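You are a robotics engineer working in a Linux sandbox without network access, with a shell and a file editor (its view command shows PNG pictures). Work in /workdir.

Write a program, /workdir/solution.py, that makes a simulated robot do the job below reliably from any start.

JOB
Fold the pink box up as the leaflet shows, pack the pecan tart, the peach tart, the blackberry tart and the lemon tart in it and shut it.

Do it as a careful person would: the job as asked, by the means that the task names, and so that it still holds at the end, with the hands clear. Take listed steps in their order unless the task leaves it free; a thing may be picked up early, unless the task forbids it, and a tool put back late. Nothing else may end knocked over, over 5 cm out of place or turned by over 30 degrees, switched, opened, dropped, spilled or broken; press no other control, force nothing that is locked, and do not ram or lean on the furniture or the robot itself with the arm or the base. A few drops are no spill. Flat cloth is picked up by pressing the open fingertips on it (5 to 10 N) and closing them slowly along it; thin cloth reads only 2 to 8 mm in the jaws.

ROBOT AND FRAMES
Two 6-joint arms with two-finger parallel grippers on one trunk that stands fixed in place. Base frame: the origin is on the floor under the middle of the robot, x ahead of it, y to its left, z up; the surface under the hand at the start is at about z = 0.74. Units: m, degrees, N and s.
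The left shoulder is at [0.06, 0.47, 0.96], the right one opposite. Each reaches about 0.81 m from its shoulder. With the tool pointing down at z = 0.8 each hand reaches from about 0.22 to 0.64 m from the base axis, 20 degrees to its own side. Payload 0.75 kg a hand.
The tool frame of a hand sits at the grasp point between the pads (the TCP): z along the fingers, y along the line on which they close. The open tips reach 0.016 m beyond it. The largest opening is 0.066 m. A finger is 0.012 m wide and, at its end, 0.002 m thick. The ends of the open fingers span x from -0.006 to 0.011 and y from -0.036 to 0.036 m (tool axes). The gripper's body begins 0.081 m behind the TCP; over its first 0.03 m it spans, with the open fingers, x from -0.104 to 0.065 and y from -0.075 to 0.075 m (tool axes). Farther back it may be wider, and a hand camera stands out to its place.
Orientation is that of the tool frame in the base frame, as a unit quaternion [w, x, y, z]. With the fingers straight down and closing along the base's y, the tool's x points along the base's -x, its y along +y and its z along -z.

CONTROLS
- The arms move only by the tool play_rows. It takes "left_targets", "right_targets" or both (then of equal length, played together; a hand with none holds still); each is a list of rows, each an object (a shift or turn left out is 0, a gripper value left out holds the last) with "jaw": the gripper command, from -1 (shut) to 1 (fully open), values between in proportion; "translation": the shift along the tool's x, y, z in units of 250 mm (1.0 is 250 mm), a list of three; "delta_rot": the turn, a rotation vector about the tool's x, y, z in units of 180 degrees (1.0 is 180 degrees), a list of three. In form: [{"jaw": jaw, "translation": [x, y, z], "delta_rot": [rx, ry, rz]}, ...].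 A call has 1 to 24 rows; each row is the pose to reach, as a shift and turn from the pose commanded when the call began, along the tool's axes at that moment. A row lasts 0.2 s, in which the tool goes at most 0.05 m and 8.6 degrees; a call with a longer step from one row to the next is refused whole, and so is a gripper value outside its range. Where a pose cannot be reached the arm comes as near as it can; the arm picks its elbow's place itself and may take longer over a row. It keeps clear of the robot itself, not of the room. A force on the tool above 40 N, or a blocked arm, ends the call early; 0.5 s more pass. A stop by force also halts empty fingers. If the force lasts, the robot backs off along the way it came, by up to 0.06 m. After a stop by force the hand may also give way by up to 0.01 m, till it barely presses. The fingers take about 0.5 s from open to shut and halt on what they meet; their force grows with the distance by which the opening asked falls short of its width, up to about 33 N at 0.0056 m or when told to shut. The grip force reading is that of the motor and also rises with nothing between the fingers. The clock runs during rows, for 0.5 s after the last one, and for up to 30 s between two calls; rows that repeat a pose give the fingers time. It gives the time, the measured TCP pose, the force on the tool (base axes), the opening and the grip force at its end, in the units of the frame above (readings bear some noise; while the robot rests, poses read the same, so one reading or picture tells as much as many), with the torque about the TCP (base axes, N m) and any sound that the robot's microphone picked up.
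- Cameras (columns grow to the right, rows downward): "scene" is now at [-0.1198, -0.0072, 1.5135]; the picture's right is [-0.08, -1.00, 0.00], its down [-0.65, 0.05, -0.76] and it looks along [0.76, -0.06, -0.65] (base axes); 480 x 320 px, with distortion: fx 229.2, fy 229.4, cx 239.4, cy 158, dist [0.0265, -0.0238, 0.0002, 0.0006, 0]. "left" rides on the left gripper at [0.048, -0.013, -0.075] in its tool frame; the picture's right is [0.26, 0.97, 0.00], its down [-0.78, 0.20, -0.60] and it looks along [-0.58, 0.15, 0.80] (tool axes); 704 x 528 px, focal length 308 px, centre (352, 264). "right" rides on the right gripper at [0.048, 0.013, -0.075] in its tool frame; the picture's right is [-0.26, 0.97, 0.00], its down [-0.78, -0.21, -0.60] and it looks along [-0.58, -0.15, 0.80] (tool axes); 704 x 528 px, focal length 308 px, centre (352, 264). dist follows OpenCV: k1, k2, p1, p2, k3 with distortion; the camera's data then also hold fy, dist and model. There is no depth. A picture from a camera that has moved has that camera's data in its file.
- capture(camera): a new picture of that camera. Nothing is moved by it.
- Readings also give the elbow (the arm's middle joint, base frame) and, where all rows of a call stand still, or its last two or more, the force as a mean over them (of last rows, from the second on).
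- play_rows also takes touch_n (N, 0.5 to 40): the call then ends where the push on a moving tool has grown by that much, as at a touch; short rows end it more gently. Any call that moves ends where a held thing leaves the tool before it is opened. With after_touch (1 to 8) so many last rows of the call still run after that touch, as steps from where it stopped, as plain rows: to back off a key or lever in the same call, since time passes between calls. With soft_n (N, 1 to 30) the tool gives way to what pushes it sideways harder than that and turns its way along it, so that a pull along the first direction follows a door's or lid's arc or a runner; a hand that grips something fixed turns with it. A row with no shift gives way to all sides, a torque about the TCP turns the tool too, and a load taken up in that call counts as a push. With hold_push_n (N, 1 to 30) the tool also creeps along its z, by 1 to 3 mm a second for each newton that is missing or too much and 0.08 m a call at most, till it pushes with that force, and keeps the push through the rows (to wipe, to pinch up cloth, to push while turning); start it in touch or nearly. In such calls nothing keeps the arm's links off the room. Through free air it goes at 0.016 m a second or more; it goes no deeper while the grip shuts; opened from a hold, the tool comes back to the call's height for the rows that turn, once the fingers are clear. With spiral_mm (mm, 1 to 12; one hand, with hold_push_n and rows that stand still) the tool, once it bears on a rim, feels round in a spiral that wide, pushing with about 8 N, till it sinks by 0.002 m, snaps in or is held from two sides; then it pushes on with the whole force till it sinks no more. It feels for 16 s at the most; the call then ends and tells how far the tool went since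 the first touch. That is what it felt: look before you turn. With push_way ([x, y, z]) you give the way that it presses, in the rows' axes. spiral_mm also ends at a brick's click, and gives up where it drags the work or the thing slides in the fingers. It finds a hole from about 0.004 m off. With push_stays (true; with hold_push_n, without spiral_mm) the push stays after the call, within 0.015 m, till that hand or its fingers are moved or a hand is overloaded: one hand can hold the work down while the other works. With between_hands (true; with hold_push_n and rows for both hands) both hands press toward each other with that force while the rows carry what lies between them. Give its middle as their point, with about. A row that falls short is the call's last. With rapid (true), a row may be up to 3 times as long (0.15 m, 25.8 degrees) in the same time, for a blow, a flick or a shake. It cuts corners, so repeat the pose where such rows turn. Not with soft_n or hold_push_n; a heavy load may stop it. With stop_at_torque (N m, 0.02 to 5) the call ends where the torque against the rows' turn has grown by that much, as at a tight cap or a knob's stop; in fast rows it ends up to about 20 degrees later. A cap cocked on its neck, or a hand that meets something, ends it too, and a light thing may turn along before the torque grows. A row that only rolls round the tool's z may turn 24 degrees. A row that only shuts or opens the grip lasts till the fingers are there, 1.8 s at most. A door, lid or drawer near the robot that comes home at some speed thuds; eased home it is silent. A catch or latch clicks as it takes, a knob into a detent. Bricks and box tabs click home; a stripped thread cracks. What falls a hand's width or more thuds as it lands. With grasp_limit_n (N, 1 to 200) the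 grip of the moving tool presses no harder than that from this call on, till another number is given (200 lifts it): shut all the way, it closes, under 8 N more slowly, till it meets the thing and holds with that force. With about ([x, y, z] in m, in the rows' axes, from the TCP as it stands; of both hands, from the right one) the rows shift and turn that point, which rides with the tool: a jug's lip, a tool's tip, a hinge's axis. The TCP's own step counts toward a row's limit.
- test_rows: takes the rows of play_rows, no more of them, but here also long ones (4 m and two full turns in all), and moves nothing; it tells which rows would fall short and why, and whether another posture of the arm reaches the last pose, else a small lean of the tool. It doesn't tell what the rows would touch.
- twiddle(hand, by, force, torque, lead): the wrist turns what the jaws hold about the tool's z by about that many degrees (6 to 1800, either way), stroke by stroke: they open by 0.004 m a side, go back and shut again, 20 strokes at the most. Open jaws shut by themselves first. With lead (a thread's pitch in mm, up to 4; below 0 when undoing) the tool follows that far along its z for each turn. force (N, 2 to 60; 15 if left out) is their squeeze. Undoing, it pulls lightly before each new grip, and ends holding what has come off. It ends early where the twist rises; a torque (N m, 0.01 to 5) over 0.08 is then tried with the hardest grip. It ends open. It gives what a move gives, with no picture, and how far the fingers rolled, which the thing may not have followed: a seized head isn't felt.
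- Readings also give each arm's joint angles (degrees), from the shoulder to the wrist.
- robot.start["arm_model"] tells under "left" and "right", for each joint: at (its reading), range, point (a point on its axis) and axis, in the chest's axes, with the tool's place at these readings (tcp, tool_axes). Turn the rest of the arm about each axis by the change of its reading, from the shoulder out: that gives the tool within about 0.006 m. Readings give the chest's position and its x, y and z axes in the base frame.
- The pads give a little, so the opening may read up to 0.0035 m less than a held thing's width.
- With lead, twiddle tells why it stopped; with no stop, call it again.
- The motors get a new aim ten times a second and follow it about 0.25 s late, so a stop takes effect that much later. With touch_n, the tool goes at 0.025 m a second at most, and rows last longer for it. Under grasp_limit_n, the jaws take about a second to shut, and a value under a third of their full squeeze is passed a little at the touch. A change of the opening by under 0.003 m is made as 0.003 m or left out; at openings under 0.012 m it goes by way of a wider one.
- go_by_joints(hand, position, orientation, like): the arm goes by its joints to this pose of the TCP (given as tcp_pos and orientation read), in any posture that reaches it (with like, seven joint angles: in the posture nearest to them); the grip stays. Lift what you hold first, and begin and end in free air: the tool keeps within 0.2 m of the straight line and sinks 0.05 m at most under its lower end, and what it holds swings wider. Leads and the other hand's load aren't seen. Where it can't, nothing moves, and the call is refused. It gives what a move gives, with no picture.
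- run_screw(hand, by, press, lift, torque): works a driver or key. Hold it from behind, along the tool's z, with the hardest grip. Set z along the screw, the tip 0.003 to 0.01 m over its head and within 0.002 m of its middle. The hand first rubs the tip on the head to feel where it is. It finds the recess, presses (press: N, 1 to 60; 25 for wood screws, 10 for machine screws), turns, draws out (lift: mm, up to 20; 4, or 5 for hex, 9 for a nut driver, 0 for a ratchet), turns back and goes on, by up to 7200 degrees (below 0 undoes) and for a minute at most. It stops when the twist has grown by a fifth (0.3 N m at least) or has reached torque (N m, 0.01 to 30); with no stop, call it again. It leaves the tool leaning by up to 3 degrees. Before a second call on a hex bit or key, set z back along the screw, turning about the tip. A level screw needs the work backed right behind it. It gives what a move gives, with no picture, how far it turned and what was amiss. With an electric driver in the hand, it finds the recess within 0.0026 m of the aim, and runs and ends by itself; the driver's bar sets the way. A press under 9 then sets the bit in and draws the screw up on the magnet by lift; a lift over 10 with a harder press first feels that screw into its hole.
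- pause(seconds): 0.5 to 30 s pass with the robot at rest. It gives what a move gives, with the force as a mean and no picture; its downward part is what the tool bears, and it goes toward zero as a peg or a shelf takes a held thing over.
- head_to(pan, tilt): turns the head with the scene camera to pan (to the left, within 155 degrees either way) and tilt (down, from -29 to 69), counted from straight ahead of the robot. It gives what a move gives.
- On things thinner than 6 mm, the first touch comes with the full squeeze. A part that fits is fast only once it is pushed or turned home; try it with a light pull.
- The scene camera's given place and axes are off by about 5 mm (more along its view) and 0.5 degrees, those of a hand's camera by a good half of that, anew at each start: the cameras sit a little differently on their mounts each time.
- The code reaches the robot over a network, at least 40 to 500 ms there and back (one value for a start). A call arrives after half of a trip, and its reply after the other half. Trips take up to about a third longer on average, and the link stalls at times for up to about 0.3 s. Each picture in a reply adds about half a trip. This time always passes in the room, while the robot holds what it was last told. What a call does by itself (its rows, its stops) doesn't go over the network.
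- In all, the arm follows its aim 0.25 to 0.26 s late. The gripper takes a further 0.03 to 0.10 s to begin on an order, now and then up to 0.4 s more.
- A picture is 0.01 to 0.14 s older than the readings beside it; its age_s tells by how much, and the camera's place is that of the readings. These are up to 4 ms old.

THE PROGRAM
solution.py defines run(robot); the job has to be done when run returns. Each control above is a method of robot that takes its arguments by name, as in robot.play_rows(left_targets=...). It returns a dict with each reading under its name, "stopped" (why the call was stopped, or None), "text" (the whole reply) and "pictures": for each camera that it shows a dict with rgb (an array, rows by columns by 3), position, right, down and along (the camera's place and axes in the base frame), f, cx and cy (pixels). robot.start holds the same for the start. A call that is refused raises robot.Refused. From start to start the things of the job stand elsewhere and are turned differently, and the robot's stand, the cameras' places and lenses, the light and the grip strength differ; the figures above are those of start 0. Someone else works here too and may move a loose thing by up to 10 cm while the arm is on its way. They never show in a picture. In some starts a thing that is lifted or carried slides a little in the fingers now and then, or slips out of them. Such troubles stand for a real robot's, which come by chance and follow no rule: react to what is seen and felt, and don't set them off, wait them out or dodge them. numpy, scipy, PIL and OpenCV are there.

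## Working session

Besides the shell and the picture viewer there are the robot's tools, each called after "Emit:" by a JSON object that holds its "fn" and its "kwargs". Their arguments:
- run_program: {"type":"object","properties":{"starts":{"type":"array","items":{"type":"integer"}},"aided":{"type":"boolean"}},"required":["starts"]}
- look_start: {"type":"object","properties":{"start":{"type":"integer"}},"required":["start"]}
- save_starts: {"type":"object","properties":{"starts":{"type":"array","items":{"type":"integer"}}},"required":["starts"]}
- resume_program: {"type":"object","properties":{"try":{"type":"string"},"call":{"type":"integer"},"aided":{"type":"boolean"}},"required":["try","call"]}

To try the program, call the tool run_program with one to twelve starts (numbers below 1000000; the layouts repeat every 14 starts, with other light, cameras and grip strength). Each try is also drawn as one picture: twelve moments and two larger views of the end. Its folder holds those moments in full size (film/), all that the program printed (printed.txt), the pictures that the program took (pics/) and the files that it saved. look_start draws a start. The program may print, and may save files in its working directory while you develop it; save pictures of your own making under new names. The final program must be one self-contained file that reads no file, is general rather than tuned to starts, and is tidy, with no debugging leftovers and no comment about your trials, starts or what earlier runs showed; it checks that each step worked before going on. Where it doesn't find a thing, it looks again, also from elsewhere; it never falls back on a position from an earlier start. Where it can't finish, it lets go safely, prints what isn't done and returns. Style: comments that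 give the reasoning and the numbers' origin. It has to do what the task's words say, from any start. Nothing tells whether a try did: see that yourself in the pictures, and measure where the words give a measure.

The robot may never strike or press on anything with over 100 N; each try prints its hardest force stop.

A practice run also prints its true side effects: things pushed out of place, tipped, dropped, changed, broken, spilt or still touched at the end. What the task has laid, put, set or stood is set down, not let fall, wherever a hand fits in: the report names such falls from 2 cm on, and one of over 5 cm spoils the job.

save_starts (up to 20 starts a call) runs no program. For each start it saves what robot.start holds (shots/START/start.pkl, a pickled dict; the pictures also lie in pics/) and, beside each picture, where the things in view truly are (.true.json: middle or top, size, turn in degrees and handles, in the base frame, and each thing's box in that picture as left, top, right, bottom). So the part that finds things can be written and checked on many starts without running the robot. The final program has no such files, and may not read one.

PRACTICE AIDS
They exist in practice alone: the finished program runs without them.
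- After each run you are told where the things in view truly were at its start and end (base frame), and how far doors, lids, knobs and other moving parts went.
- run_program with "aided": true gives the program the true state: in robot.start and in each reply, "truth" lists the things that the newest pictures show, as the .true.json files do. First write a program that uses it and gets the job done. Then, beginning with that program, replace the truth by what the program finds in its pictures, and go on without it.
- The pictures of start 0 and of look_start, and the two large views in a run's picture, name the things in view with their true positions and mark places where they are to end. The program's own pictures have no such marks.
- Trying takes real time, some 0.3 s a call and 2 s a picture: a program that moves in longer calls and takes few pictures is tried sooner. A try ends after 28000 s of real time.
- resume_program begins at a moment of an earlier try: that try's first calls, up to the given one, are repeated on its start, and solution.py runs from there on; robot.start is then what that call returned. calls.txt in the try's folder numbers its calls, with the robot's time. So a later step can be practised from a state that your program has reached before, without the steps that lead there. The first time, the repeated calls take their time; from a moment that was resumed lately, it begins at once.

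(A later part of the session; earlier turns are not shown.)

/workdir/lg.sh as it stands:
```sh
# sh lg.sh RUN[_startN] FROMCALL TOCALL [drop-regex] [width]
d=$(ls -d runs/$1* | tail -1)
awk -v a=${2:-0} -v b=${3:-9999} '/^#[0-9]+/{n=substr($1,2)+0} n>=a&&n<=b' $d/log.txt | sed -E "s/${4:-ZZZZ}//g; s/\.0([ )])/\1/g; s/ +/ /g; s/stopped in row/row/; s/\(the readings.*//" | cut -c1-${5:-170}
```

```bash
cd /workdir; sed -n 1,420p p6_steps.py
```

```text
# ---------------------------------------------------------------- folding

# At this tilt the outer fingertip grazes the table when the inner one is on the 3 mm card.
LEVEL = -2.4
SIDES, WINGS = ["side+", "side-"], ["wing+", "wing-"]
# Places for the floor's middle: where the left hand reaches all flaps, where both hands reach the
# box, and where the right hand reaches into all of it.
ONE_HAND, TWO_HANDS, PACKING = (0.43, 0.21), (0.43, 0.04), (0.42, -0.04)
RELEASE = 0.058                                # an opening that clears a tart's rim by 3.5 mm a side
GRIPPED = 0.034                                # jaws on a tart's cup read 41 to 45 mm
RAISED = 40                                    # from here on a pad slides on a flap's edge
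RAKE_TILT = 28                                 # so far the hand can rock with the opposite flap upright
UPRIGHT = 86                                   # a side wall whose ears swing clear of the floor


# The stroke for the front wall: the inner fingertip's y and z (mm, box axes), the hand's lean
# toward the front (degrees) and the jaws' span (mm). It scoops up the inner wall's edge, goes
# round the front wall's crease and ends with the inner wall level over the box.
FRONT_UP = [(-205, 40, 30, 0), (-200, 5, 30, 0), (-185, 5, 30, 0), (-183, 16, 30, 0),
            (-179, 26, 30, 0), (-171, 36, 30, 0), (-158, 47, 30, 0), (-142, 61, 30, 0), (-124, 75, 30, 20),
            (-103, 83, 30, 45), (-81, 86, 30, 66), (-60, 83, 30, 66), (-43, 77, 30, 66), (-38, 67, 25, 66),
            (-37, 58, 20, 66), (-37, 52, 15, 64)]
# Then round the inner wall's crease, 41 mm from it, while the outer finger backs the front wall.
FRONT_DOWN = [(-34, 53, 10, 49), (-35, 43, 3, 48), (-38, 35, 0, 45), (-42, 28, -2, 41), (-47, 22, -4, 36),
              (-53, 17, -5, 30), (-57, 12, -5, 26)]
# The fingertip's y, z and lean for shutting. As a stop for the box the hand leans out of the flap's
# way. Then, with its far side upright, it pushes the flap in. It goes level, since a push from above
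# would only lower the lid, and 10 mm over the wall, since the flap presses it down by 5.
TUCK = [(-83, 42, 50), (-115, 60, 50), (-115, 64, 25), (-70, 64, 25)]


def set_angle(most):
    """Where a crease comes to rest after being bent to most degrees."""
    return max(0.6 * (most - 10), 0)


def bend_for(rest):
    return rest / 0.6 + 10


def leaning(way, lean, roll):
    """A hand whose body leans by lean degrees toward way; at roll 0 its fingers close along way."""
    return hand_axes(-sin(lean) * way - cos(lean) * Z, way) @ turn(Z, roll)


def against(point, normal, R, depth=0.0):
    """Where the tip is when the last depth of the shut fingers touches the plane through point."""
    return point - normal * (finger_points(0, (0, depth)) @ R.T @ normal).min()


def backed(pose, distance):
    return pose[0] - distance * pose[1][:, 2], pose[1]


class Job:
    def __init__(self, robot):
        self.rig = Rig(robot)
        self.eyes = Eyes(self.rig)
        self.left, self.right = self.rig.arms

    @property
    def box(self):
        return self.eyes.box

    def expect(self, angles):
        self.eyes.box = self.box.folded(angles)

    def plan(self, arms, path, other=None, things=None):
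        """Picks arm, camera side and lean about the closing line for the poses path(twist)."""
        options = []
        for rank, arm in enumerate(arms):
            for flip in (0, 180):
                for lean in range(-30, 31, 5):
                    twist = turn(Z, flip) @ turn(Y, lean)
                    poses = path(twist)
                    q = arm.ik(*poses[0])
                    if q is not None:
                        cost = 0.2 * abs(lean) + 3 * rank + 0.3 * abs(q[5] - arm.q[5])
                        options.append((cost, arm, poses, (arm, twist)))
        return self.rig.choose(options, other and other.outline(other.q), things)

    def pressed(self, name, share=1.0):
        """The box when a finger beside this flap has taken it that share of the way down to the table.

        Once the back wall is creased the lid stands off the table. Pressed down, it makes the
        light box rear up behind it, which does no harm.
        """
        return self.box.folded({crease: (1 - share) * self.box.angle[crease] for crease in ("back wall", "lid")
                                if name not in SIDES})

    def pin(self, name, offset, share=1.0):
        """Where the inner fingertip stands so that the outer one clears the flap's edge by 4.5 mm."""
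        middle, out, along, up = self.pressed(name, share).crease(name)
        inset = min(OPENING - 0.0045 - self.box.edge(name)[0], reach_of(name) + 0.003 - 0.006 * (name in SIDES))
        # A wing's straight edge lies 16 mm nearer to the lid's end than its crease's middle.
        offset += 0.016 * (name in WINGS) * np.sign(along @ self.box.axes @ Y)
        return middle + offset * along + CARD / 2 * up - inset * out, out, inset

    @staticmethod
    def rocked(pin, out, twist, tilt, span, lift=0.0):
        """The pose with the inner fingertip on pin, and the outer one raised by rocking over it."""
        R = hand_axes(sin(tilt) * out - cos(tilt) * Z, out) @ twist
        corner = TIP_HALF * abs(R[2, 0])       # a hand that leans stands on a corner of its tip
        return pin + span / 2 * (cos(tilt) * out + sin(tilt) * Z) + (lift + corner) * Z, R

    def plan_rock(self, arms, name, offset, tilts):
        """Arm and twist for rocking beside a flap by the first of the tilts that there is room for."""
        pin, out, _ = self.pin(name, offset)
        for tilt in tilts:
            envelope = ((-3, OPENING, 0.07), (-3, OPENING), (tilt / 2, 0.055), (tilt, 0.05), (tilt, 0.035))
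            with suppress(Trouble):
                return *self.plan(arms, lambda twist: [self.rocked(pin, out, twist, *step) for step in envelope],
                                  things=self.eyes.things(self.pressed(name))), tilt
        raise Trouble("no way to reach the %s" % name)

    def straddle(self, arms, name, offset, tilts):
        """Brings the open hand over a flap and measures the flap from there; returns the plan for rocking."""
        creases = [name]
        for _ in range(4):
            # Folding shifts the box by some millimetres each time.
            if name in SIDES and np.hypot(self.box.x - ONE_HAND[0], self.box.y - ONE_HAND[1]) > 0.04:
                self.drag(self.left, *ONE_HAND)
            elif name not in SIDES:
                self.carry(*TWO_HANDS, within=0.04)
            pin, out, _ = self.pin(name, offset)
            arm, twist, tilt = self.plan_rock(arms, name, offset, tilts)
            self.rig.park(self.rig.other(arm))
            self.rig.travel(arm, *self.rocked(self.pin(name, offset, 0)[0], out, twist, -3, OPENING, 0.065), OPENING)
            if not self.eyes.glance(arm, creases):
                # A flap that stands upright shows edge-on from here, so it is measured from aside.
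                self.eyes.look(arm, creases)
                creases = []
            elif np.linalg.norm(self.pin(name, offset)[0] - pin) < 0.025:
                return arm, twist, tilt
        raise Trouble("the %s keeps moving away" % name)

    def touch_down(self, arm, twist, name, offset, tilt, press, squeeze):
        """Pins the card to the table beside a flap's crease; returns the way back up."""
        rig, out = self.rig, self.pin(name, offset)[1]
        stages = [(0, 0.055), (0, 0.006)] + [(share, 0.006) for share in (0.25, 0.5, 0.75, 1) if name not in SIDES]
        ways = [Way(*self.rocked(self.pin(name, offset, share)[0], out, twist, tilt, OPENING, lift))
                for share, lift in stages]
        rig.move(arm, *ways, grasp_limit_n=squeeze)
        rig.settle(arm)
        rig.move(arm, Way(ways[-1].p - 0.006 * Z), Way(), Way(push=-press * Z), step=0.003)
        return ways[::-1]

    def pinch(self, arm, twist, most, name, offset):
        """Raises a flap that lies flat, or nearly so.

        The inner fingertip presses the card down beside the crease, and the outer pad squeezes the
        flap's edge and takes it up by friction as the hand rocks over the inner tip.
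        """
        rig = self.rig
        pin, out, inset = self.pin(name, offset)
        length, rise = np.linalg.norm(self.box.edge(name)), self.box.edge(name)[1]
        # The inner tip slides under about 0.6 of the press. So the squeeze is light, and the arm
        # adds to it on the outer pad's side. A raised flap needs less, as the squeeze lifts it too.
        flat = rise < 0.006
        squeeze, push = 9 if flat else 7, -19 * Z - 1.5 * out
        retreat = self.touch_down(arm, twist, name, offset, LEVEL if flat else 0, 19, squeeze)
        # Once the edge slides on the pad, shutting jaws fold the flap right over. The lid's flap
        # must not go past 118 degrees, which it reaches at an opening of 25 mm.
        narrowest = 0.025 if name == "flap" else 0
        least = 0.75 * (inset + length) if flat else max(0.5 * length, narrowest + 0.002)
        reached, tilt = 0, 0
        # Rock slowly at first: the outer tip can slide up to the edge only once the table
        # bears little of it, and must be there before it has risen by the card's thickness.
        rig.move(arm, *[Way(*self.rocked(pin, out, twist, lead, OPENING - 0.0045), narrowest, push)
                        for lead in np.r_[[LEVEL] * 5, np.linspace(LEVEL, 0, 12)] * flat])
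        self.note("pinch", arm)
        for goal in np.linspace(0, most, 5)[1:]:
            span = rig.gap(arm)
            if span < least:                   # the edge has slid on the pad, or off it
                break
            # Rock about the inner tip where it now is.
            pin = pin + out * (out @ (rig.where(arm)[0] - pin) - span / 2 * cos(tilt))
            # Rocking can add to the press, and at a reading of 40 N the robot stops.
            push = push + max(rig.force(arm) - 24, 0) * Z
            # Half of the press's part along the tilted jaws adds to the squeeze.
            rig.move(arm, *[Way(*self.rocked(pin, out, twist, lead, span - 0.0002 * (lead - tilt)), push=push)
                            for lead in np.linspace(tilt, goal, 5)[1:]],
                     grasp_limit_n=float(max(2, squeeze - 19 / 2 * sin(tilt))))
            self.note("t%d" % goal, arm)
            tilt, reached = goal, np.degrees(np.arcsin(rise / length)) + 1.2 * tilt
        # A crease takes its set slowly. Then the hand rocks back, still pinning the card, as the jaws open.
        span = rig.gap(arm)
        pin = pin + out * (out @ (rig.where(arm)[0] - pin) - span / 2 * cos(tilt))
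        push = min(push[2] + max(rig.force(arm) - 12, 11), -3) * Z
        rig.move(arm, *[Way()] * (6 if reached > 30 and span > least else 0), Way(push=push), Way())
        if not flat:
            reached = tilt + np.degrees(np.arccos(np.clip((span - inset * cos(tilt)) / length, -0.5, 1)))
        spans = np.linspace(span, OPENING, 8)
        rig.move(arm, *[Way(*self.rocked(pin, out, twist, lead, width), width)
                        for lead, width in zip(np.linspace(tilt, 5, 8)[1:], spans[1:])],
                 Way(push=0 * Z), *retreat)
        self.expect({name: max(self.box.angle[name], set_angle(reached))})

    def rake(self, arm, twist, name, most, press):
        """Bends a raised flap over to most degrees, or as far toward that as the jaws' span allows.

        The inner fingertip pins the card, and the outer one goes over the crease on an arc: high
        enough for a good lever, and well below the flap's edge.
        """
        rig = self.rig
        pin, out, inset = self.pin(name, 0)
        length = reach_of(name)
        # Tilt buys lever, until the gripper's rail nears the opposite side wall or wing.
        things = self.eyes.things(self.pressed(name))
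        limit = max([RAKE_TILT] + [tilt for tilt in (32, 36, 40) if rig.margin(
            arm, [self.rocked(pin, out, twist, tilt, span) for span in (0.02, 0.045)], things=things) > 11])
        ways = []
        for fold in np.r_[np.arange(30, most, 8.0), most] - 3:     # the card's thickness adds 3 degrees
            radius = min(length - 0.014, np.sqrt(OPENING ** 2 - (inset * sin(fold)) ** 2) - inset * cos(fold),
                         inset * sin(limit) / max(sin(fold - limit), 0.1))
            tip = vec(inset + radius * cos(fold), radius * sin(fold))
            tilt, span = np.degrees(np.arctan2(tip[1], tip[0])), min(np.linalg.norm(tip), OPENING)
            # The flap's edge must stay 2 mm short of the inner pad.
            if inset * cos(tilt) + length * cos(fold + 3 - tilt) < 0.002:
                break
            ways.append(Way(*self.rocked(pin, out, twist, tilt, span), span))
            reached = fold + 3
        retreat = self.touch_down(arm, twist, name, 0, 0, press, 200)
        rig.move(arm, Way(push=-press * Z - 2 * out), *ways, *[Way()] * 10, step=0.002, turn_step=2.5)
        self.note("most %d inset %d limit %d" % (reached, inset * 1000, limit), arm)
        # The jaws act sooner than the arm does, so only a slow stroke keeps the inner tip in place.
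        rig.move(arm, Way(push=-8 * Z), *ways[::-1], step=0.002)
        rig.move(arm, Way(*self.rocked(pin, out, twist, 0, OPENING), OPENING, 0 * Z), *retreat)
        self.expect({name: max(self.box.angle[name], set_angle(reached))})
        if reached > 140:
            # From 135 degrees on, a side's ears bear on the card beside it and bend back.
            self.expect(dict.fromkeys(carried_by(name)[1:], -10.0))

    def prise(self, arms, name):
        """Creases a flap that lies on the table until it stays up far enough to be raked."""
        if self.box.angle[name] > RAISED + 5:
            return
        for offset in (0, 0.015, -0.015) * 4:
            plan = self.straddle(arms, name, offset, (42, 35, RAKE_TILT))
            if self.box.angle[name] > RAISED:
                return
            try:
                self.pinch(*plan, name, offset)
            except Stopped:
                self.let_go(plan[0])
        raise Trouble("the %s doesn't come up" % name)

    def stand_up(self, arms, name, goal):
        """Bends a raised flap over until it stays within 5 degrees of goal."""
        extra, press = 0, 17
        for _ in range(6):
            arm, twist, _ = self.straddle(arms, name, 0, [RAKE_TILT])
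            before = self.box.angle[name]
            try:
                self.rake(arm, twist, name, min(bend_for(goal) + extra, 175), press)
            except Stopped:
                self.let_go(arm)
                press = max(press - 4, 9)
                continue
            self.eyes.look(arm, [name])
            if self.box.angle[name] > goal - 5:
                return
            if before > goal - 25:
                extra += (goal - self.box.angle[name]) / 0.6
        raise Trouble("the %s doesn't stay up" % name)

    # -- moving the box

    def approach(self, arm, pose, width, within=0.005):
        """Travels to a pose over the box, and makes sure that the box is still where it was."""
        before = self.box
        self.rig.travel(arm, *pose, width)
        if not self.eyes.glance(arm):
            self.eyes.look(arm)
            self.rig.travel(arm, *pose, width)
        if before.distance(self.box) > within:
            raise Moved("the box keeps moving away")

    def route(self, x, y, yaw):
        """Places on the way to a goal, each shifted as far as needed to keep the box off other things."""
        box, stages = self.box, []
        for f in np.linspace(0, 1, 5 + int(abs(yaw - box.yaw) / 10))[1:]:
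            stage = box.copy(x=box.x + f * (x - box.x), y=box.y + f * (y - box.y), yaw=box.yaw + f * (yaw - box.yaw))
            # A lid that swings toward the robot must stay short of its trunk.
            stage.x += max(0.13 - stage.corners()[:, 0].min(), 0)
            while self.eyes.tray_room(stage.corners()) < 0.025 * f:
                stage.y += 0.003
            while self.eyes.leaflet_room(stage.corners()) < 0.015:
                stage.x -= 0.003
            stages.append(stage)
        return stages

    def drag(self, arm, x, y):
        """Slides the flat blank under two fingertips, which grip it better than the table does."""
        rig = self.rig
        rig.park(rig.other(arm))
        for _ in range(6):
            stages = self.route(x, y, self.box.yaw)
            if self.box.distance(stages[-1]) < 0.025:
                return
            # The fingers stand on the blank's middle of mass, so that it doesn't turn.
            spots = [stage.point(0, 0.06, CARD) for stage in (self.box, *stages)]
            across = np.cross(Z, unit(spots[0] - arm.shoulder))

            def path(twist):
                R = hand_axes(-Z, across) @ twist
                return [(against(spot, Z, R), R) for spot in (spots[0] + 0.07 * Z, *spots, spots[-1] + 0.07 * Z)]

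            above, first, *slide, clear = path(self.plan([arm], path)[1])
            self.approach(arm, above, OPENING)
            rig.move(arm, Way(first[0] + 0.005 * Z), Way(*first), Way(push=-14 * Z), Way(), step=0.012)
            rig.move(arm, *[Way(*pose) for pose in slide], Way(), Way(push=0 * Z), Way(*clear), step=0.012)
            self.eyes.box = stages[-1]
            self.eyes.follow(arm)
        raise Trouble("the blank doesn't slide")

    def grip_poses(self, box, name, offset, twist, angle=UPRIGHT):
        """The hand on a side wall that stands upright, 20 mm below its top edge."""
        R, t = box.folded({name: angle}).frames()[name]
        side = X if name == "side+" else -X
        return t + R @ (0.108 * side + offset * Y), R @ hand_axes(-side, Z) @ twist

    def grip(self, arm, pose, held=False):
        """Takes hold of a side wall; held says that the other hand has the box already."""
        rig = self.rig
        if held:
            rig.travel(arm, *backed(pose, 0.06), 0.05)
        else:
            self.approach(arm, backed(pose, 0.06), 0.05)
        rig.move(arm, Way(*pose), Way())
        rig.settle(arm)
        rig.move(arm, Way(width=0.012), Way(), Way(width=0), *[Way()] * 3, grasp_limit_n=200)
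        self.note("grip", arm)
        if not 0.0005 < rig.gap(arm) < 0.006:
            raise Trouble("the side wall was not between the fingers")

    def let_go(self, arm):
        """Takes the push off a hand, opens it a little and draws it back."""
        width = min(self.rig.gap(arm) + 0.026, OPENING)
        self.rig.move(arm, Way(push=0 * Z), Way(), Way(width=width), Way(), Way(), Way(*backed(arm.pose(), 0.07)))

    def plan_carry(self, stages):
        """The arm and its poses for as many of the stages as one grip on a side wall allows."""
        things, others = self.rig.things(), self.eyes.things(None)
        for count in sorted({len(stages), min(len(stages), 10), min(len(stages), 5)}, reverse=True):
            options = []
            for name, arm, flip, lean, offset in product(SIDES, self.rig.arms, (0, 180), range(-30, 31, 10),
                                                         (-0.04, 0, 0.04)):
                twist = turn(Z, flip) @ turn(Y, lean)
                poses = [self.grip_poses(stage, name, offset, twist) for stage in (self.box, *stages[:count])]
                if hand_room(things, *poses[0]) > 0.015:
                    options.append((0.2 * abs(lean) + 50 * abs(offset), arm,
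                                    [backed(poses[0], 0.06), *poses, backed(poses[-1], 0.07)], (arm, poses)))
            with suppress(Trouble):
                return self.rig.choose(options, things=others)
        raise Trouble("no way to take hold of the box")

    def carry(self, x, y, within=0.012):
        """Slides the box by a side wall to a new place, with its lid toward the left."""
        rig = self.rig
        for _ in range(6):
            # The lid swings round on the robot's side: the leaflet stands on the other.
            self.eyes.box = self.box.copy(yaw=(self.box.yaw + 90) % 360 - 90)
            stages = self.route(x, y, 0)
            if self.box.distance(stages[-1]) < within:
                return
            arm, poses = self.plan_carry(stages)
            rig.park(rig.other(arm))
            self.grip(arm, poses[0])
            rig.move(arm, *[Way(*pose) for pose in poses[1:]], Way(), step=0.012, turn_step=4)
            self.note("carried", arm)
            self.let_go(arm)
            self.eyes.box = stages[len(poses) - 2]
            self.eyes.follow(arm, SIDES)
        raise Trouble("the box doesn't get to its place")

    def hold_side(self, arm, name, angle=UPRIGHT, offset=0.04, held=False):
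        """Holds a side wall upright and presses the box down by it; the hand leans toward the lid."""
        options, back, other = [], self.box.axes @ Y, self.rig.other(arm)
        for flip, lean in product((0, 180), range(-40, 41, 5)):
            pose = self.grip_poses(self.box, name, offset, turn(Z, flip) @ turn(Y, lean), angle)
            cost = 0.2 * abs(np.degrees(np.arcsin(-pose[1][:, 2] @ back)) - 30) + 3 * pose[1][:, 0] @ back
            options.append((cost, arm, [backed(pose, 0.06), pose], pose))
        self.grip(arm, self.rig.choose(options, other.outline(other.q)), held)
        self.rig.move(arm, Way(push=-10 * Z))

    # -- folding with one hand while the other holds the box

    def sweep(self, arm, name, most):
        """Pushes an ear or a side round to most degrees with shut fingers, and lets it come back."""
        rig, other = self.rig, self.rig.other(arm)
        start = self.box.angle[name]
        frames = [self.box.folded({name: angle}).frames()[name]
                  for angle in np.r_[np.arange(start - 18, most, 9.0), most]]
        # On the outer face, 16 mm under the top edge; on an ear, 36 mm from its crease.
        spot = vec(0.110 if "+" in name else -0.110,
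                   0.1145 if "back" in name else -0.1145 if "front" in name else -0.05, -CARD / 2)
        inward = unit((arm.shoulder - self.box.middle(name)) * vec(1, 1, 0))
        options = []
        for lean, heading, roll in product(range(0, 36, 5), (0, -30, 30), range(0, 360, 45)):
            R = leaning(turn(Z, heading) @ inward, lean, roll)
            arc = [(against(t + F @ spot, -F[:, 2], R, 0.016), R) for F, t in frames]
            poses = [(arc[0][0] + 0.05 * Z, R), *arc]
            options.append((0.3 * lean + 0.02 * abs(heading), arm, poses[::3] + poses[-1:], poses))
        poses = rig.choose(options, other.outline(other.q))
        rig.travel(arm, *poses[0], 0)
        rig.move(arm, *[Way(*pose) for pose in poses[1:]], *[Way()] * 10)
        self.note("sweep %s %d" % (name, most), arm)
        back = poses[:0:-1][:9]
        rig.move(arm, *[Way(*pose) for pose in back], Way(back[-1][0] + 0.05 * Z))
        self.expect({name: max(start, set_angle(most))})

    def turn_in_ear(self, arm, name, goal):
        extra = 0
        for _ in range(4):
            self.sweep(arm, name, min(bend_for(goal) + extra, 165))
            self.eyes.look(arm, [name, PANELS[name][0]])
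            if self.box.angle[name] > goal - 8:
```

```bash
cd /workdir; sed -n 420,800p p6_steps.py
```

```text
            if self.box.angle[name] > goal - 8:
                return
            extra += min((goal - self.box.angle[name]) / 0.6, 15)
        raise Trouble("the %s doesn't stay in" % name)

    def roll_front(self, worker, holder):
        """Raises the front wall, rolls the inner wall over the ears and clicks its tabs in.

        The ears fit under the wall top only with the sides upright, and the sides spring back
        to 85 degrees. So the holder keeps one side up until the wall top has caught its ear,
        and then goes over to the other side.
        """
        rig = self.rig
        rig.park(worker)
        self.hold_side(holder, "side+", 91)
        box, front = self.box, self.box.axes @ -Y

        def way(twist, y, z, lean, span, push=None):
            R = leaning(front, lean, 0)
            tip = box.point(0, y * MM, z * MM) + span * MM / 2 * R[:, 1]
            return Way(tip + TIP_HALF * abs((R @ twist)[2, 0]) * Z, R @ twist, span * MM, push)

        def poses(twist):
            return [(w.p, w.R) for w in (way(twist, *row) for row in FRONT_UP + FRONT_DOWN)]

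        twist = self.plan([worker], poses)[1]
        rig.travel(worker, *poses(twist)[0], 0)
        # Tipped back by 5 degrees, the box holds the inner wall's edge 23 mm up, against the
        # worker's finger, and the edge stays there by friction when the box is set down.
        (p, R), pivot, T = holder.pose(), box.point(0, 0.0815, 0), turn(box.axes @ X, -5)
        rig.move(holder, Way(push=-3 * Z), Way(pivot + T @ (p - pivot), T @ R), Way(), turn_step=2)
        self.note("tipped", holder)
        stroke = [way(twist, *row, -3 * front * (-190 < row[0] < -60)) for row in FRONT_UP[1:]]
        rig.move(worker, *stroke[:2], Way(), step=0.006)
        self.note("under", worker)
        rig.move(holder, Way(p, R), Way(push=-10 * Z), turn_step=2)
        self.note("set down", worker)
        rig.move(worker, *stroke[2:], step=0.006)
        self.note("level", worker)
        self.let_go(holder)
        self.hold_side(holder, "side-", 91, 0.055, held=True)       # far back, clear of the worker's rail
        self.note("level", worker)
        for row in FRONT_DOWN:
            # Jaws that close during a move make the robot think that it lost a load.
            rig.move(worker, Way(width=row[3] * MM))
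            rig.move(worker, way(twist, *row, -4 * Z), step=0.004)
            self.note("down %s" % (row,), worker)
        # The tabs now stand on the floor. Rocking the shut hand forward lifts them by 3 mm, so
        # that they slide to their slots, and rocking it back presses them in.
        rig.clicks = 0
        rig.move(worker, Way(width=0), *[Way()] * 4, grasp_limit_n=200)
        self.note("squeezed", worker)
        for swing in (5, 8, 11):
            for lean, push in ((swing, 0), (-swing, 8)):
                rocked = way(twist, -71, 15 + 0.2 * lean, lean, 12, -push * Z)
                rig.move(worker, Way(rocked.p, rocked.R, 0, rocked.push), Way(), Way(), turn_step=3)
                self.note("rock %d" % lean, worker)
            if rig.clicks:
                break
        upright = way(twist, -72, 15, 0, 12, -8 * Z)
        rig.move(worker, Way(upright.p, upright.R, 0, upright.push), turn_step=3)
        self.note("upright", worker)
        if not rig.clicks:
            raise Trouble("the inner wall's tabs did not click")
        self.expect({"front wall": 90, "wall top": 82, "inner wall": 98, "side+": 90, "side-": 90,
                     "front ear+": 90, "front ear-": 90})
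        self.let_go(holder)

    def tip_back(self, arm, most):
        """Creases the back wall by rocking the whole box over it, while the lid stays on the table."""
        rig, box = self.rig, self.box
        pivot, back = box.point(0, 0.0815, CARD / 2), box.axes @ Y
        turns = [turn(box.axes @ X, -angle) for angle in np.linspace(0, most, 9)]
        options = []
        for name, flip, lean, offset in product(SIDES, (0, 180), range(-40, 41, 5), (-0.02, 0, 0.02)):
            p, R = self.grip_poses(box, name, offset, turn(Z, flip) @ turn(Y, lean), 90)
            poses = [(pivot + T @ (p - pivot), T @ R) for T in turns]
            # The hand starts out leaning to the front, with its smaller camera toward the lid.
            if R[:, 0] @ back > 0:
                cost = 0.3 * abs(np.degrees(np.arcsin(R[:, 2] @ back)) - 35) + 100 * abs(offset)
                options.append((cost, arm, [backed(poses[0], 0.06), *poses], poses))
        poses = rig.choose(options)
        rig.park(rig.other(arm))
        self.grip(arm, poses[0])
        rig.move(arm, *[Way(*pose, push=-4 * Z) for pose in poses[1:]], *[Way()] * 10, turn_step=3)
        self.note("tipped", arm)
        rig.move(arm, *[Way(*pose) for pose in poses[::-1]], turn_step=3)
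        self.let_go(arm)
        # The lid's weight takes the back wall some 8 degrees below its set.
        self.expect({"back wall": set_angle(most) - 8})
        self.eyes.look(arm, ["back wall", "lid"])

    # -- packing

    def quarter(self, centre):
        """Which quarter of the box a tart fills properly; None if it is elsewhere."""
        local = ((centre - self.box.point(0, 0.002, 0)) @ self.box.axes)[:2]
        # Nearer to the middle it would crowd the others, and farther out a wing would cut into it.
        return tuple(np.sign(local)) if 0.024 < abs(local).min() and abs(local).max() < 0.04 else None

    def tart_options(self, arm, centre, leans, width, things):
        """Ways to hold a tart at centre, 13 mm over its foot, with the fingers clear of the things."""
        options = []
        for heading, lean in product(range(0, 360, 15), leans):
            R = turn(Z, heading) @ hand_axes(-Z, Y) @ turn(Y, lean)
            p = centre - 0.0055 * Z + 0.005 * R[:, 2]
            q, room = arm.ik(p, R), hand_room(things, p, R, width) / MM
            if q is not None and room > 1:
                options.append((2 * max(9 - room, 0) + 0.3 * abs(q[5]), arm, [(p + 0.07 * Z, R), (p, R)], (p, R, lean)))
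        return options

    def plan_tart(self, arm, centre):
        """How to take a tart, and how to set it into a free quarter of the box."""
        rig, eyes = self.rig, self.eyes
        things = rig.things()
        things = things[(np.linalg.norm(things - centre, axis=1) > 0.028)]
        others = [other for _, other in eyes.tarts if other is not centre]
        slots = [self.box.point(sx * spread, 0.002 + sy * spread, CRUST - TABLE - 0.001)
                 for sx, sy, spread in product((-1, 1), (-1, 1), (0.030, 0.033))
                 if (sx, sy) not in map(self.quarter, others)]
        slots = [slot for slot in slots if all(np.linalg.norm(slot - other) > 0.055 for other in others)]
        width = RELEASE if abs((centre - self.box.point(0, 0, 0)) @ self.box.axes).max() < 0.08 else OPENING
        takes = [(cost + 0.25 * abs(way[2]), *rest, way)
                 for cost, *rest, way in self.tart_options(arm, centre, range(-45, 46, 5), width, things)]
        for side in (takes, [t for t in takes if t[3][2] > 0], [t for t in takes if t[3][2] < 0]):
            with suppress(Trouble):
                take = rig.choose(side)
                # The tart can swivel between the pads, so the hand may lean a little otherwise at the end.
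                puts = [(cost + 0.3 * abs(way[2] - take[2]), *rest, way) for slot in slots for cost, *rest, way
                        in self.tart_options(arm, slot, take[2] + np.arange(-15, 16, 5), RELEASE, things)]
                return take[:2], rig.choose(puts)[:2], width
        raise Trouble("no way to get a tart into the box")

    def move_tart(self, arm, centre):
        rig, eyes = self.rig, self.eyes
        (p, R), put, width = self.plan_tart(arm, centre)
        rig.travel(arm, p + 0.07 * Z, R, width)
        # Someone may move it until the last moment, so look again twice on the way down.
        for lift in (0.07, 0.026):
            rig.move(arm, Way(p + lift * Z), Way())
            seen = [new for _, new in eyes.spot_tarts(arm, centre, 0.07) if np.linalg.norm(new - centre) < 0.008]
            if not seen:
                rig.move(arm, Way(p + 0.07 * Z))
                return
            p, centre = p + seen[0] - centre, seen[0]
        rig.settle(arm)
        rig.move(arm, Way(p), Way(), step=0.012)
        # 4 N holds a tart's weight ten times over, and dents come at 7 N.
        rig.move(arm, Way(width=0), *[Way()] * 5, grasp_limit_n=4)
        self.note("took", arm)
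        eyes.tarts = [tart for tart in eyes.tarts if tart[1] is not centre]
        lead = R.T @ (rig.where(arm)[0] - p)
        # The tart keeps its place between the pads, wherever the hand came to rest.
        p, R = put[0] + put[1] @ (lead * [1, 0, 1]), put[1]
        for _ in range(3):
            with suppress(Stopped):
                if rig.gap(arm) > GRIPPED:
                    rig.move(arm, Way(vec(*arm.pose()[0][:2], p[2] + 0.06)), step=0.012, carrying=True)
                    rig.travel(arm, p + 0.06 * Z, R, height=0.068, carrying=True)
                    self.note("over", arm)
                if rig.gap(arm) > GRIPPED:
                    rig.move(arm, Way(p + 0.026 * Z), Way(), step=0.012, carrying=True)
                    rig.settle(arm, carrying=True)
                    rig.move(arm, Way(p), Way(), step=0.006, carrying=True)
                    self.note("put", arm)
                break
        # The cup tapers, so the jaws open past its rim before they rise.
        rig.move(arm, Way(width=RELEASE), *[Way()] * 3, Way(arm.pose()[0] + 0.06 * Z), step=0.012)

    def pack(self):
        """Sets the tarts into the box in the order asked, each in a quarter of its own."""
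        eyes, arm, tray = self.eyes, self.right, self.eyes.tray[0]
        self.rig.park(self.left)
        # A tart that was moved or has slipped is looked for on the sheet, on its way, and round about.
        between = (tray + self.box.point(0, 0, 0)) / 2
        places = [tray, between, *(spot + 0.12 * way for spot in (between, tray) for way in (X, -X)), tray - 0.13 * Y]
        for _ in range(14):
            eyes.look(arm)
            eyes.spot_tarts(arm, self.box.point(0, 0, 0), 0.06)
            if len({self.quarter(centre) for _, centre in eyes.tarts} - {None}) == len(TARTS):
                return
            for place in places:
                if len(eyes.tarts) < len(TARTS):
                    eyes.search_tarts(arm, place)
            loose = [tart for tart in eyes.tarts if self.quarter(tart[1]) is None]
            if not loose:
                raise Trouble("a tart is nowhere to be seen")
            self.move_tart(arm, min(loose, key=lambda tart: TARTS.index(tart[0]))[1])
        raise Trouble("the tarts don't stay where they are set")

    # -- shutting

    def on_lid(self, R, wall, lid):
        """Where the shut fingers bear on the lid's outside, 50 mm from its end, at these angles."""
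        back = self.box.axes @ Y
        F, t = self.box.folded({"back wall": wall, "lid": lid}).frames()["lid"]
        end = t + F @ vec(0, PANELS["lid"][1][:, 1].max(), -CARD / 2)
        # While the lid lies flatter than the fingers' upper side, its end rests on that side.
        slope = max(wall + lid, 67)
        down = min(0.052, end[2] - TABLE - 0.01)                   # the fingertips stay off the table
        return against(end - down * (cos(slope) * back + sin(slope) * Z), sin(slope) * back - cos(slope) * Z, R)

    def is_shut(self):
        """A wing or a flap that had stayed outside would hold the lid 15 degrees open or more."""
        return self.box.angle["back wall"] > 82 and self.box.angle["back wall"] + self.box.angle["lid"] > 175

    def shut(self):
        """The left hand pushes the lid over, while the right one backs the box and then tucks the flap in.

        Nothing latches the lid. It is held by the flap, which springs out against the inner wall.
        """
        rig, pusher, tucker = self.rig, self.left, self.right
        rig.park(tucker)
        self.eyes.look(pusher, ["back wall", "lid"])
        if self.is_shut():
            return
        box, back = self.box, self.box.axes @ Y

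        def tucker_poses(twist):
            poses = [(self.box.point(0, y * MM, z * MM), leaning(-back, lean, 0) @ twist) for y, z, lean in TUCK]
            return [(against(p, -back, R) + TIP_HALF * abs(R[2, 0]) * Z, R) for p, R in poses]

        twist = self.plan([tucker], tucker_poses)[1]
        # The back wall has the longer lever, so it comes up first, as the wings need to pass the ears.
        angles = [(wall, max(wall - 30, 0) / 8) for wall in np.linspace(min(box.angle["back wall"], 30) - 6, 90, 8)]
        angles += [(90, lid) for lid in (20, 30, 40, 50, 60, 70, 79, 90)]
        options = []
        for lean, roll in product((42, 38, 34), (90, 270)):
            R = leaning(back, lean, roll)
            poses = [(self.on_lid(R, *pair), R) for pair in angles]
            if R[2, 0] > 0:                    # the smaller camera faces the lid
                options.append((42 - lean, pusher, poses, poses))
        *swing, ajar, home = rig.choose(options, things=np.zeros((0, 3)))

        rig.travel(pusher, swing[0][0] + 0.07 * back + 0.03 * Z, swing[0][1], 0)
        # Each hand goes by its own camera, and the two differ by some millimetres.
        self.approach(tucker, tucker_poses(twist)[1], 0, within=0.012)
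        stop, aside, ready, tuck = tucker_poses(twist)
        rig.move(tucker, Way(stop[0] - 0.004 * back), Way())
        rig.settle(tucker)
        rig.move(tucker, Way(*stop), Way())
        self.eyes.lid_loose = True
        rig.move(pusher, Way(swing[0][0] + 0.02 * back), *[Way(*pose) for pose in swing], Way(), step=0.008)
        self.note("swung", pusher)
        rig.move(tucker, Way(*aside))
        for lift in (0, 0.004, 0.008):
            rig.move(tucker, Way(ready[0] + lift * Z, ready[1], push=0 * Z), Way())
            rig.move(tucker, Way(tuck[0] + lift * Z, push=2 * back), Way(), Way(), step=0.004)
            self.note("tucked", tucker)
            tucked = (rig.where(tucker)[0] - tuck[0]) @ back > -0.005
            if tucked:
                rig.move(pusher, Way(*ajar), Way(), step=0.006)
                self.note("ajar", pusher)
                break
        rig.move(tucker, Way(push=0 * Z), Way(*backed(ready, 0.01)), Way(*backed(ready, 0.06)))
        if tucked:
            rig.move(pusher, Way(*home, push=-2 * Z), Way(push=-back - 7 * Z), *[Way()] * 5, step=0.006)
            self.note("home", pusher)
        # The finger leaves the way it came, so that a lid that springs up follows it gently.
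        rig.move(pusher, Way(push=0 * Z), *[Way(*pose) for pose in swing[:4:-1]], Way(*backed(swing[5], 0.04)))
        self.expect({"back wall": 89, "lid": 92, "flap": 88, "back ear+": 90, "back ear-": 90})
        rig.park(pusher)
        self.eyes.look(tucker, distances=(0.28,) * 4)
        if not self.is_shut():
            raise Trouble("the lid doesn't stay shut")

    # -- the steps of the job; each goes by what was last measured, so it can be taken again

    def get_bearings(self):
        for arm in self.rig.arms:
            self.rig.anchor(arm)
        self.eyes.find_things()
        self.eyes.calibrate()

    def raise_sides(self):
        arms = [self.left]
        for name in SIDES:
            self.prise(arms, name)
        for name in SIDES:
            if self.box.angle[name] < 81:
                self.stand_up(arms, name, 86)

    def turn_in_front_ears(self):
        self.carry(*TWO_HANDS)
        for sign in "-+":
            if self.box.angle["front ear" + sign] < 78:
                self.rig.park(self.right)
                self.hold_side(self.left, "side" + sign)
                self.turn_in_ear(self.right, "front ear" + sign, 86)
                self.let_go(self.left)

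    def lock_front(self):
        self.turn_in_front_ears()
        self.roll_front(self.right, self.left)

    def turn_in_back_ears(self):
        for sign in "+-":
            if self.box.angle["back ear" + sign] < 80:
                self.turn_in_ear(self.left, "back ear" + sign, 88)
        self.let_go(self.right)

    def raise_back(self):
        self.carry(*TWO_HANDS)
        self.tip_back(self.left, 88)

    def fold_lid_flaps(self):
        arms = [self.left]
        for name in WINGS:
            self.prise(arms, name)
        for _ in range(4):
            # A wing finds its way past the side wall only from 85 degrees on. The flap is
            # left well short of square, so that it will press on the inner wall.
            for name in WINGS:
                if self.box.angle[name] < 87:
                    self.stand_up(arms, name, 92)
            self.prise(arms, "flap")
            if self.box.angle["flap"] < 58:
                self.stand_up(arms, "flap", 65)
            self.eyes.look(self.left, WINGS)
            if min(self.box.angle[name] for name in WINGS) >= 87:
                return
        raise Trouble("the wings don't stay up")

    def prop_lid(self):
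        """Leaves the lid standing off the table, so that a finger can get behind it."""
        if self.box.angle["back wall"] < 18:
            self.carry(*TWO_HANDS)
            self.tip_back(self.left, 70)
        self.rig.park(self.left)
        self.eyes.tarts = []
        self.eyes.search_tarts(self.right, self.eyes.tray[0])
        self.carry(*PACKING)

    def recover(self):
        """Frees both hands, and measures the box afresh."""
        self.withdraw()
        if self.eyes.slack[self.left] is FINE_SLACK:
            self.eyes.review(self.left)

    def withdraw(self):
        for arm in self.rig.arms:
            with suppress(Trouble):
                if arm.pose()[0][2] < TABLE + 0.12:
                    self.let_go(arm)
        for arm in self.rig.arms:
            with suppress(Trouble):
                self.rig.park(arm)

    def attempt(self, step):
        """Takes a step up to four times. A box that has only shifted counts as a fifth of a failure."""
        patience, lost = 20, False
        while True:
            try:
                if lost:
                    self.recover()
                return step()
            except Trouble as trouble:
                lost = not isinstance(trouble, Moved)
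                patience -= 5 if lost else 1
                self.note(trouble)
                if patience <= 0:
                    raise

    def steps(self):
        return [("find the things", self.get_bearings),
                ("raise the sides", self.raise_sides),
                ("turn in the front ears", self.turn_in_front_ears),
                ("lock the front wall", self.lock_front),
                ("turn in the back ears", self.turn_in_back_ears),
                ("raise the back wall", self.raise_back),
                ("fold the lid's wings and flap", self.fold_lid_flaps),
                ("set the box ready for packing", self.prop_lid),
                ("pack the tarts", self.pack),
                ("shut the lid", self.shut)]

    def note(self, *words):
        pass
```

```bash
cd /workdir; sh lg.sh 089_start71 150 240 'ZZZ' 230
```

```text
#152 DONE raise the sides (431 201 -154) S+=85 S-=80 FE+=-13 BE+=-13
CK 1 call 152 t 339.6
LOOK26 (430 197.3 205.7) sup 97/108 sd | true (431 201 -154) 
#157 grip L e[ 1.8 1.3 -1.3] F[ 1 -1 6] w2 (429 199 -153) S+=85 S-=85 BE+=-13
#161 carried L e[-0.6 0.1 0.2] F[ 7 -9 -2] w1.8 (432 46 1) S+=85 S-=86 BE+=-13
LOOK27 FAILED (430.8 39.1 1) S+=87 S-=82 sup 96/116 sd 0.6 10 | true (432 46 1) S+=85 S-=81
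LOOK28 (430.7 42.3 0.5) S+=86 S-=82 sup 214/224 sd 0.3 0.4 | true (432 46 1) S+=85 S-=81
LOOK29 (429.6 42 0.7) sup 81/101 sd | true (432 46 1) 
#171 grip L e[ 1.8 -0.4 -0.2] F[-3 3 2] w1.8 (434 46 1) S+=85 S-=85 BE+=-13
#175 sweep front ear- 153 R e[ 4.2 -2.1 -0.6] F[-4 -7 0] w0 (434 47 1) S+=85 S-=85 FE+=-13 FE-=150
LOOK30 (432.5 42.3 0.3) S-=86 FE-=86 sup 217/276 sd 0.3 0.4 | true (434 47 1) S-=85 FE-=85
LOOK31 (430.9 40.5 0.2) sup 81/92 sd | true (434 46 1) 
#184 grip L e[-0.6 -1.2 0.5] F[-10 6 3] w1.8 (433 46 1) S+=86 S-=81 FE+=-13 FE-=85 BE+=-13
#188 sweep front ear+ 153 R e[ 2.4 -2.4 -0.3] F[-8 -9 1] w0 (433 46 1) S+=87 S-=81 FE+=148 FE-=85 BE+=-13
LOOK32 (432.2 43.3 0.4) S+=88 FE+=83 sup 224/236 sd 0.4 0.3 | true (433 46 1) S+=87 FE+=83
#192 DONE turn in the front ears (435 45 1) S+=86 S-=81 FE+=83 FE-=85 BE+=-13
CK 2 call 192 t 449.2
LOOK33 (433.4 40.3 0.7) sup 79/86 sd | true (435 45 1) 
#199 grip L e[-1.2 -1. -1.6] F[-4 3 5] w1.8 (432 45 1) S+=90 S-=80 FE+=83 FE-=85 BE+=-13
#202 tipped L e[-2.1 -0.6 0.5] F[ 9 -4 -1] w1.8 (431 46 1) S+=91 S-=79 FE+=83 FE-=85 BE+=-13 BW=2 TILT5 z0.751
#203 under R e[-4. 5.7 0. ] F[-3 -3 4] w0 (434 51 1) S+=91 S-=79 FE+=83 FE-=85 BE+=-13 BW=2 TILT5 z0.751
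#204 set down R e[-4.8 7.2 -0.3] F[-5 -5 4] w0 (434 52 1) S+=91 S-=79 FE+=83 FE-=85 BE+=-13 FW=8 WT=4 IW=3
#206 level R e[4.6 0.2 5.6] F[-7 -8 8] w65.8 (435 53 1) S+=91 S-=80 FE+=100 FE-=95 BE+=-13 FW=91 WT=32 IW=60
#211 grip L e[ 0.7 -2.7 0.4] F[-3 3 3] w1.8 (436 53 1) S+=90 S-=90 FE+=90 FE-=90 FW=90 WT=34 IW=60
#212 level R e[4.7 0.8 4.5] F[-2 -4 4] w66 (436 53 1) S+=90 S-=90 FE+=90 FE-=90 FW=90 WT=34 IW=60
#214 down (-34, 53, 10, 49) R e[ 4.6 -4.4 0.4] F[-4 -6 3] w49 (436 54 1) S+=88 S-=90 FE+=89 FE-=90 FW=88 WT=37 IW=66
#216 down (-35, 43, 3, 48) R e[ 4. -3.8 0.5] F[-5 -8 5] w49 (436 54 1) S+=88 S-=90 FE+=90 FE-=90 FW=90 WT=38 IW=80
#218 down (-38, 35, 0, 45) R e[ 1.9 -2.1 0.2] F[-4 -6 4] w45.2 (435 53 1) S+=87 S-=90 FE+=90 FE-=90 FW=90 WT=38 IW=94
#220 down (-42, 28, -2, 41) R e[-2. 0.8 -0.3] F[-6 -7 4] w41.3 (435 53 1) S+=87 S-=90 FE+=89 FE-=89 FW=87 WT=36 IW=105
#222 down (-47, 22, -4, 36) R e[-3.2 1.8 -0.4] F[-8 -8 4] w36.5 (435 53 0) S+=87 S-=90 FE+=90 FE-=90 FW=89 WT=36 IW=114
#224 down (-53, 17, -5, 30) R e[-4.5 3.4 -0.9] F[-6 -8 4] w30.5 (435 53 0) S+=88 S-=90 FE+=90 FE-=90 FW=90 WT=35 IW=124
#226 down (-57, 12, -5, 26) R e[-5.7 4.6 -3.9] F[3 6 2] w26 (435 53 0) S+=88 S-=90 FE+=90 FE-=90 FW=90 WT=36 IW=126
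#227 squeezed R e[-5.4 1. -6.4] F[-3 -2 2] w8.5 (436 54 1) S+=88 S-=90 FE+=90 FE-=90 FW=91 WT=58 IW=122 TILT1 z0.742
#228 rock 5 R e[-10.3 5.9 -7.4] F[ 8 16 -9] w8.8 (433 50 -1) S+=88 S-=90 FE+=90 FE-=90 FW=90 WT=58 IW=121 TILT1 z0.743
#229 rock -5 R e[-9.1 5.1 -4.4] F[-7 -6 4] w8.3 (434 50 0) S+=88 S-=90 FE+=90 FE-=90 FW=90 WT=61 IW=119 BW=1 TILT2 z0.744
#230 rock 8 R e[-11.3 4.9 -8.3] F[ 9 17 -10] w10 (431 49 0) S+=88 S-=90 FE+=90 FE-=90 FW=90 WT=58 IW=121 TILT1 z0.743
#231 rock -8 R e[-9.1 4.5 -5.9] F[-8 -9 5] w9 (432 50 1) S+=88 S-=90 FE+=90 FE-=90 FW=90 WT=61 IW=118 TILT1 z0.743
#232 rock 11 R e[-11.6 5.6 -8.6] F[ 9 17 -10] w12 (431 49 0) S+=88 S-=90 FE+=90 FE-=90 FW=90 WT=56 IW=120
#233 rock -11 R e[-6.9 4.9 -3.1] F[ -7 -10 5] w9.7 (433 51 2) S+=88 S-=90 FE+=90 FE-=90 FW=90 WT=61 IW=118 BW=2 TILT1 z0.743
#234 upright R e[-10. 6.5 -8.1] F[ 8 13 -2] w8 (432 50 0) S+=88 S-=90 FE+=90 FE-=90 FW=90 WT=60 IW=120
TROUBLE #234 : the inner wall's tabs did not click @ lock_front roll_front
#235 state (432 50 0) S+=88 S-=90 FE+=90 FE-=90 BE+=-13 FW=90
LOOK34 (428.8 28.1 2.9) sup 42/45 sd | true (430 30 3) 
LOOK35 FAILED (427.1 24.5 2.6) S+=87 S-=82 FE+=83 FE-=86 BE+=-12 sup 210/268 sd 0.4 0.5 0.6 0.7 0.4 0.4 | true (430 30 3) S+=86 S-=81 FE+=84 FE-=85 BE+=-13
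LOOK36 FAILED (428.1 24 2.6) S+=87 S-=80 FE+=83 FE-=86 BE+=-12 sup 190/288 sd 0.4 0.7 1 10 0.4 0.9 | true (430 30 3) S+=86 S-=81 FE+=84 FE-=85 BE+=-13
LOOK37 FAILED (428.1 24 2.6) sup 47/113 sd | true (430 30 3) 
LOOK38 FAILED (428.1 24 2.6) sup 78/172 sd | true (430 30 3) 
LOOK39 (428.1 24.3 2.8) sup 78/117 sd | true (430 30 3) 
```

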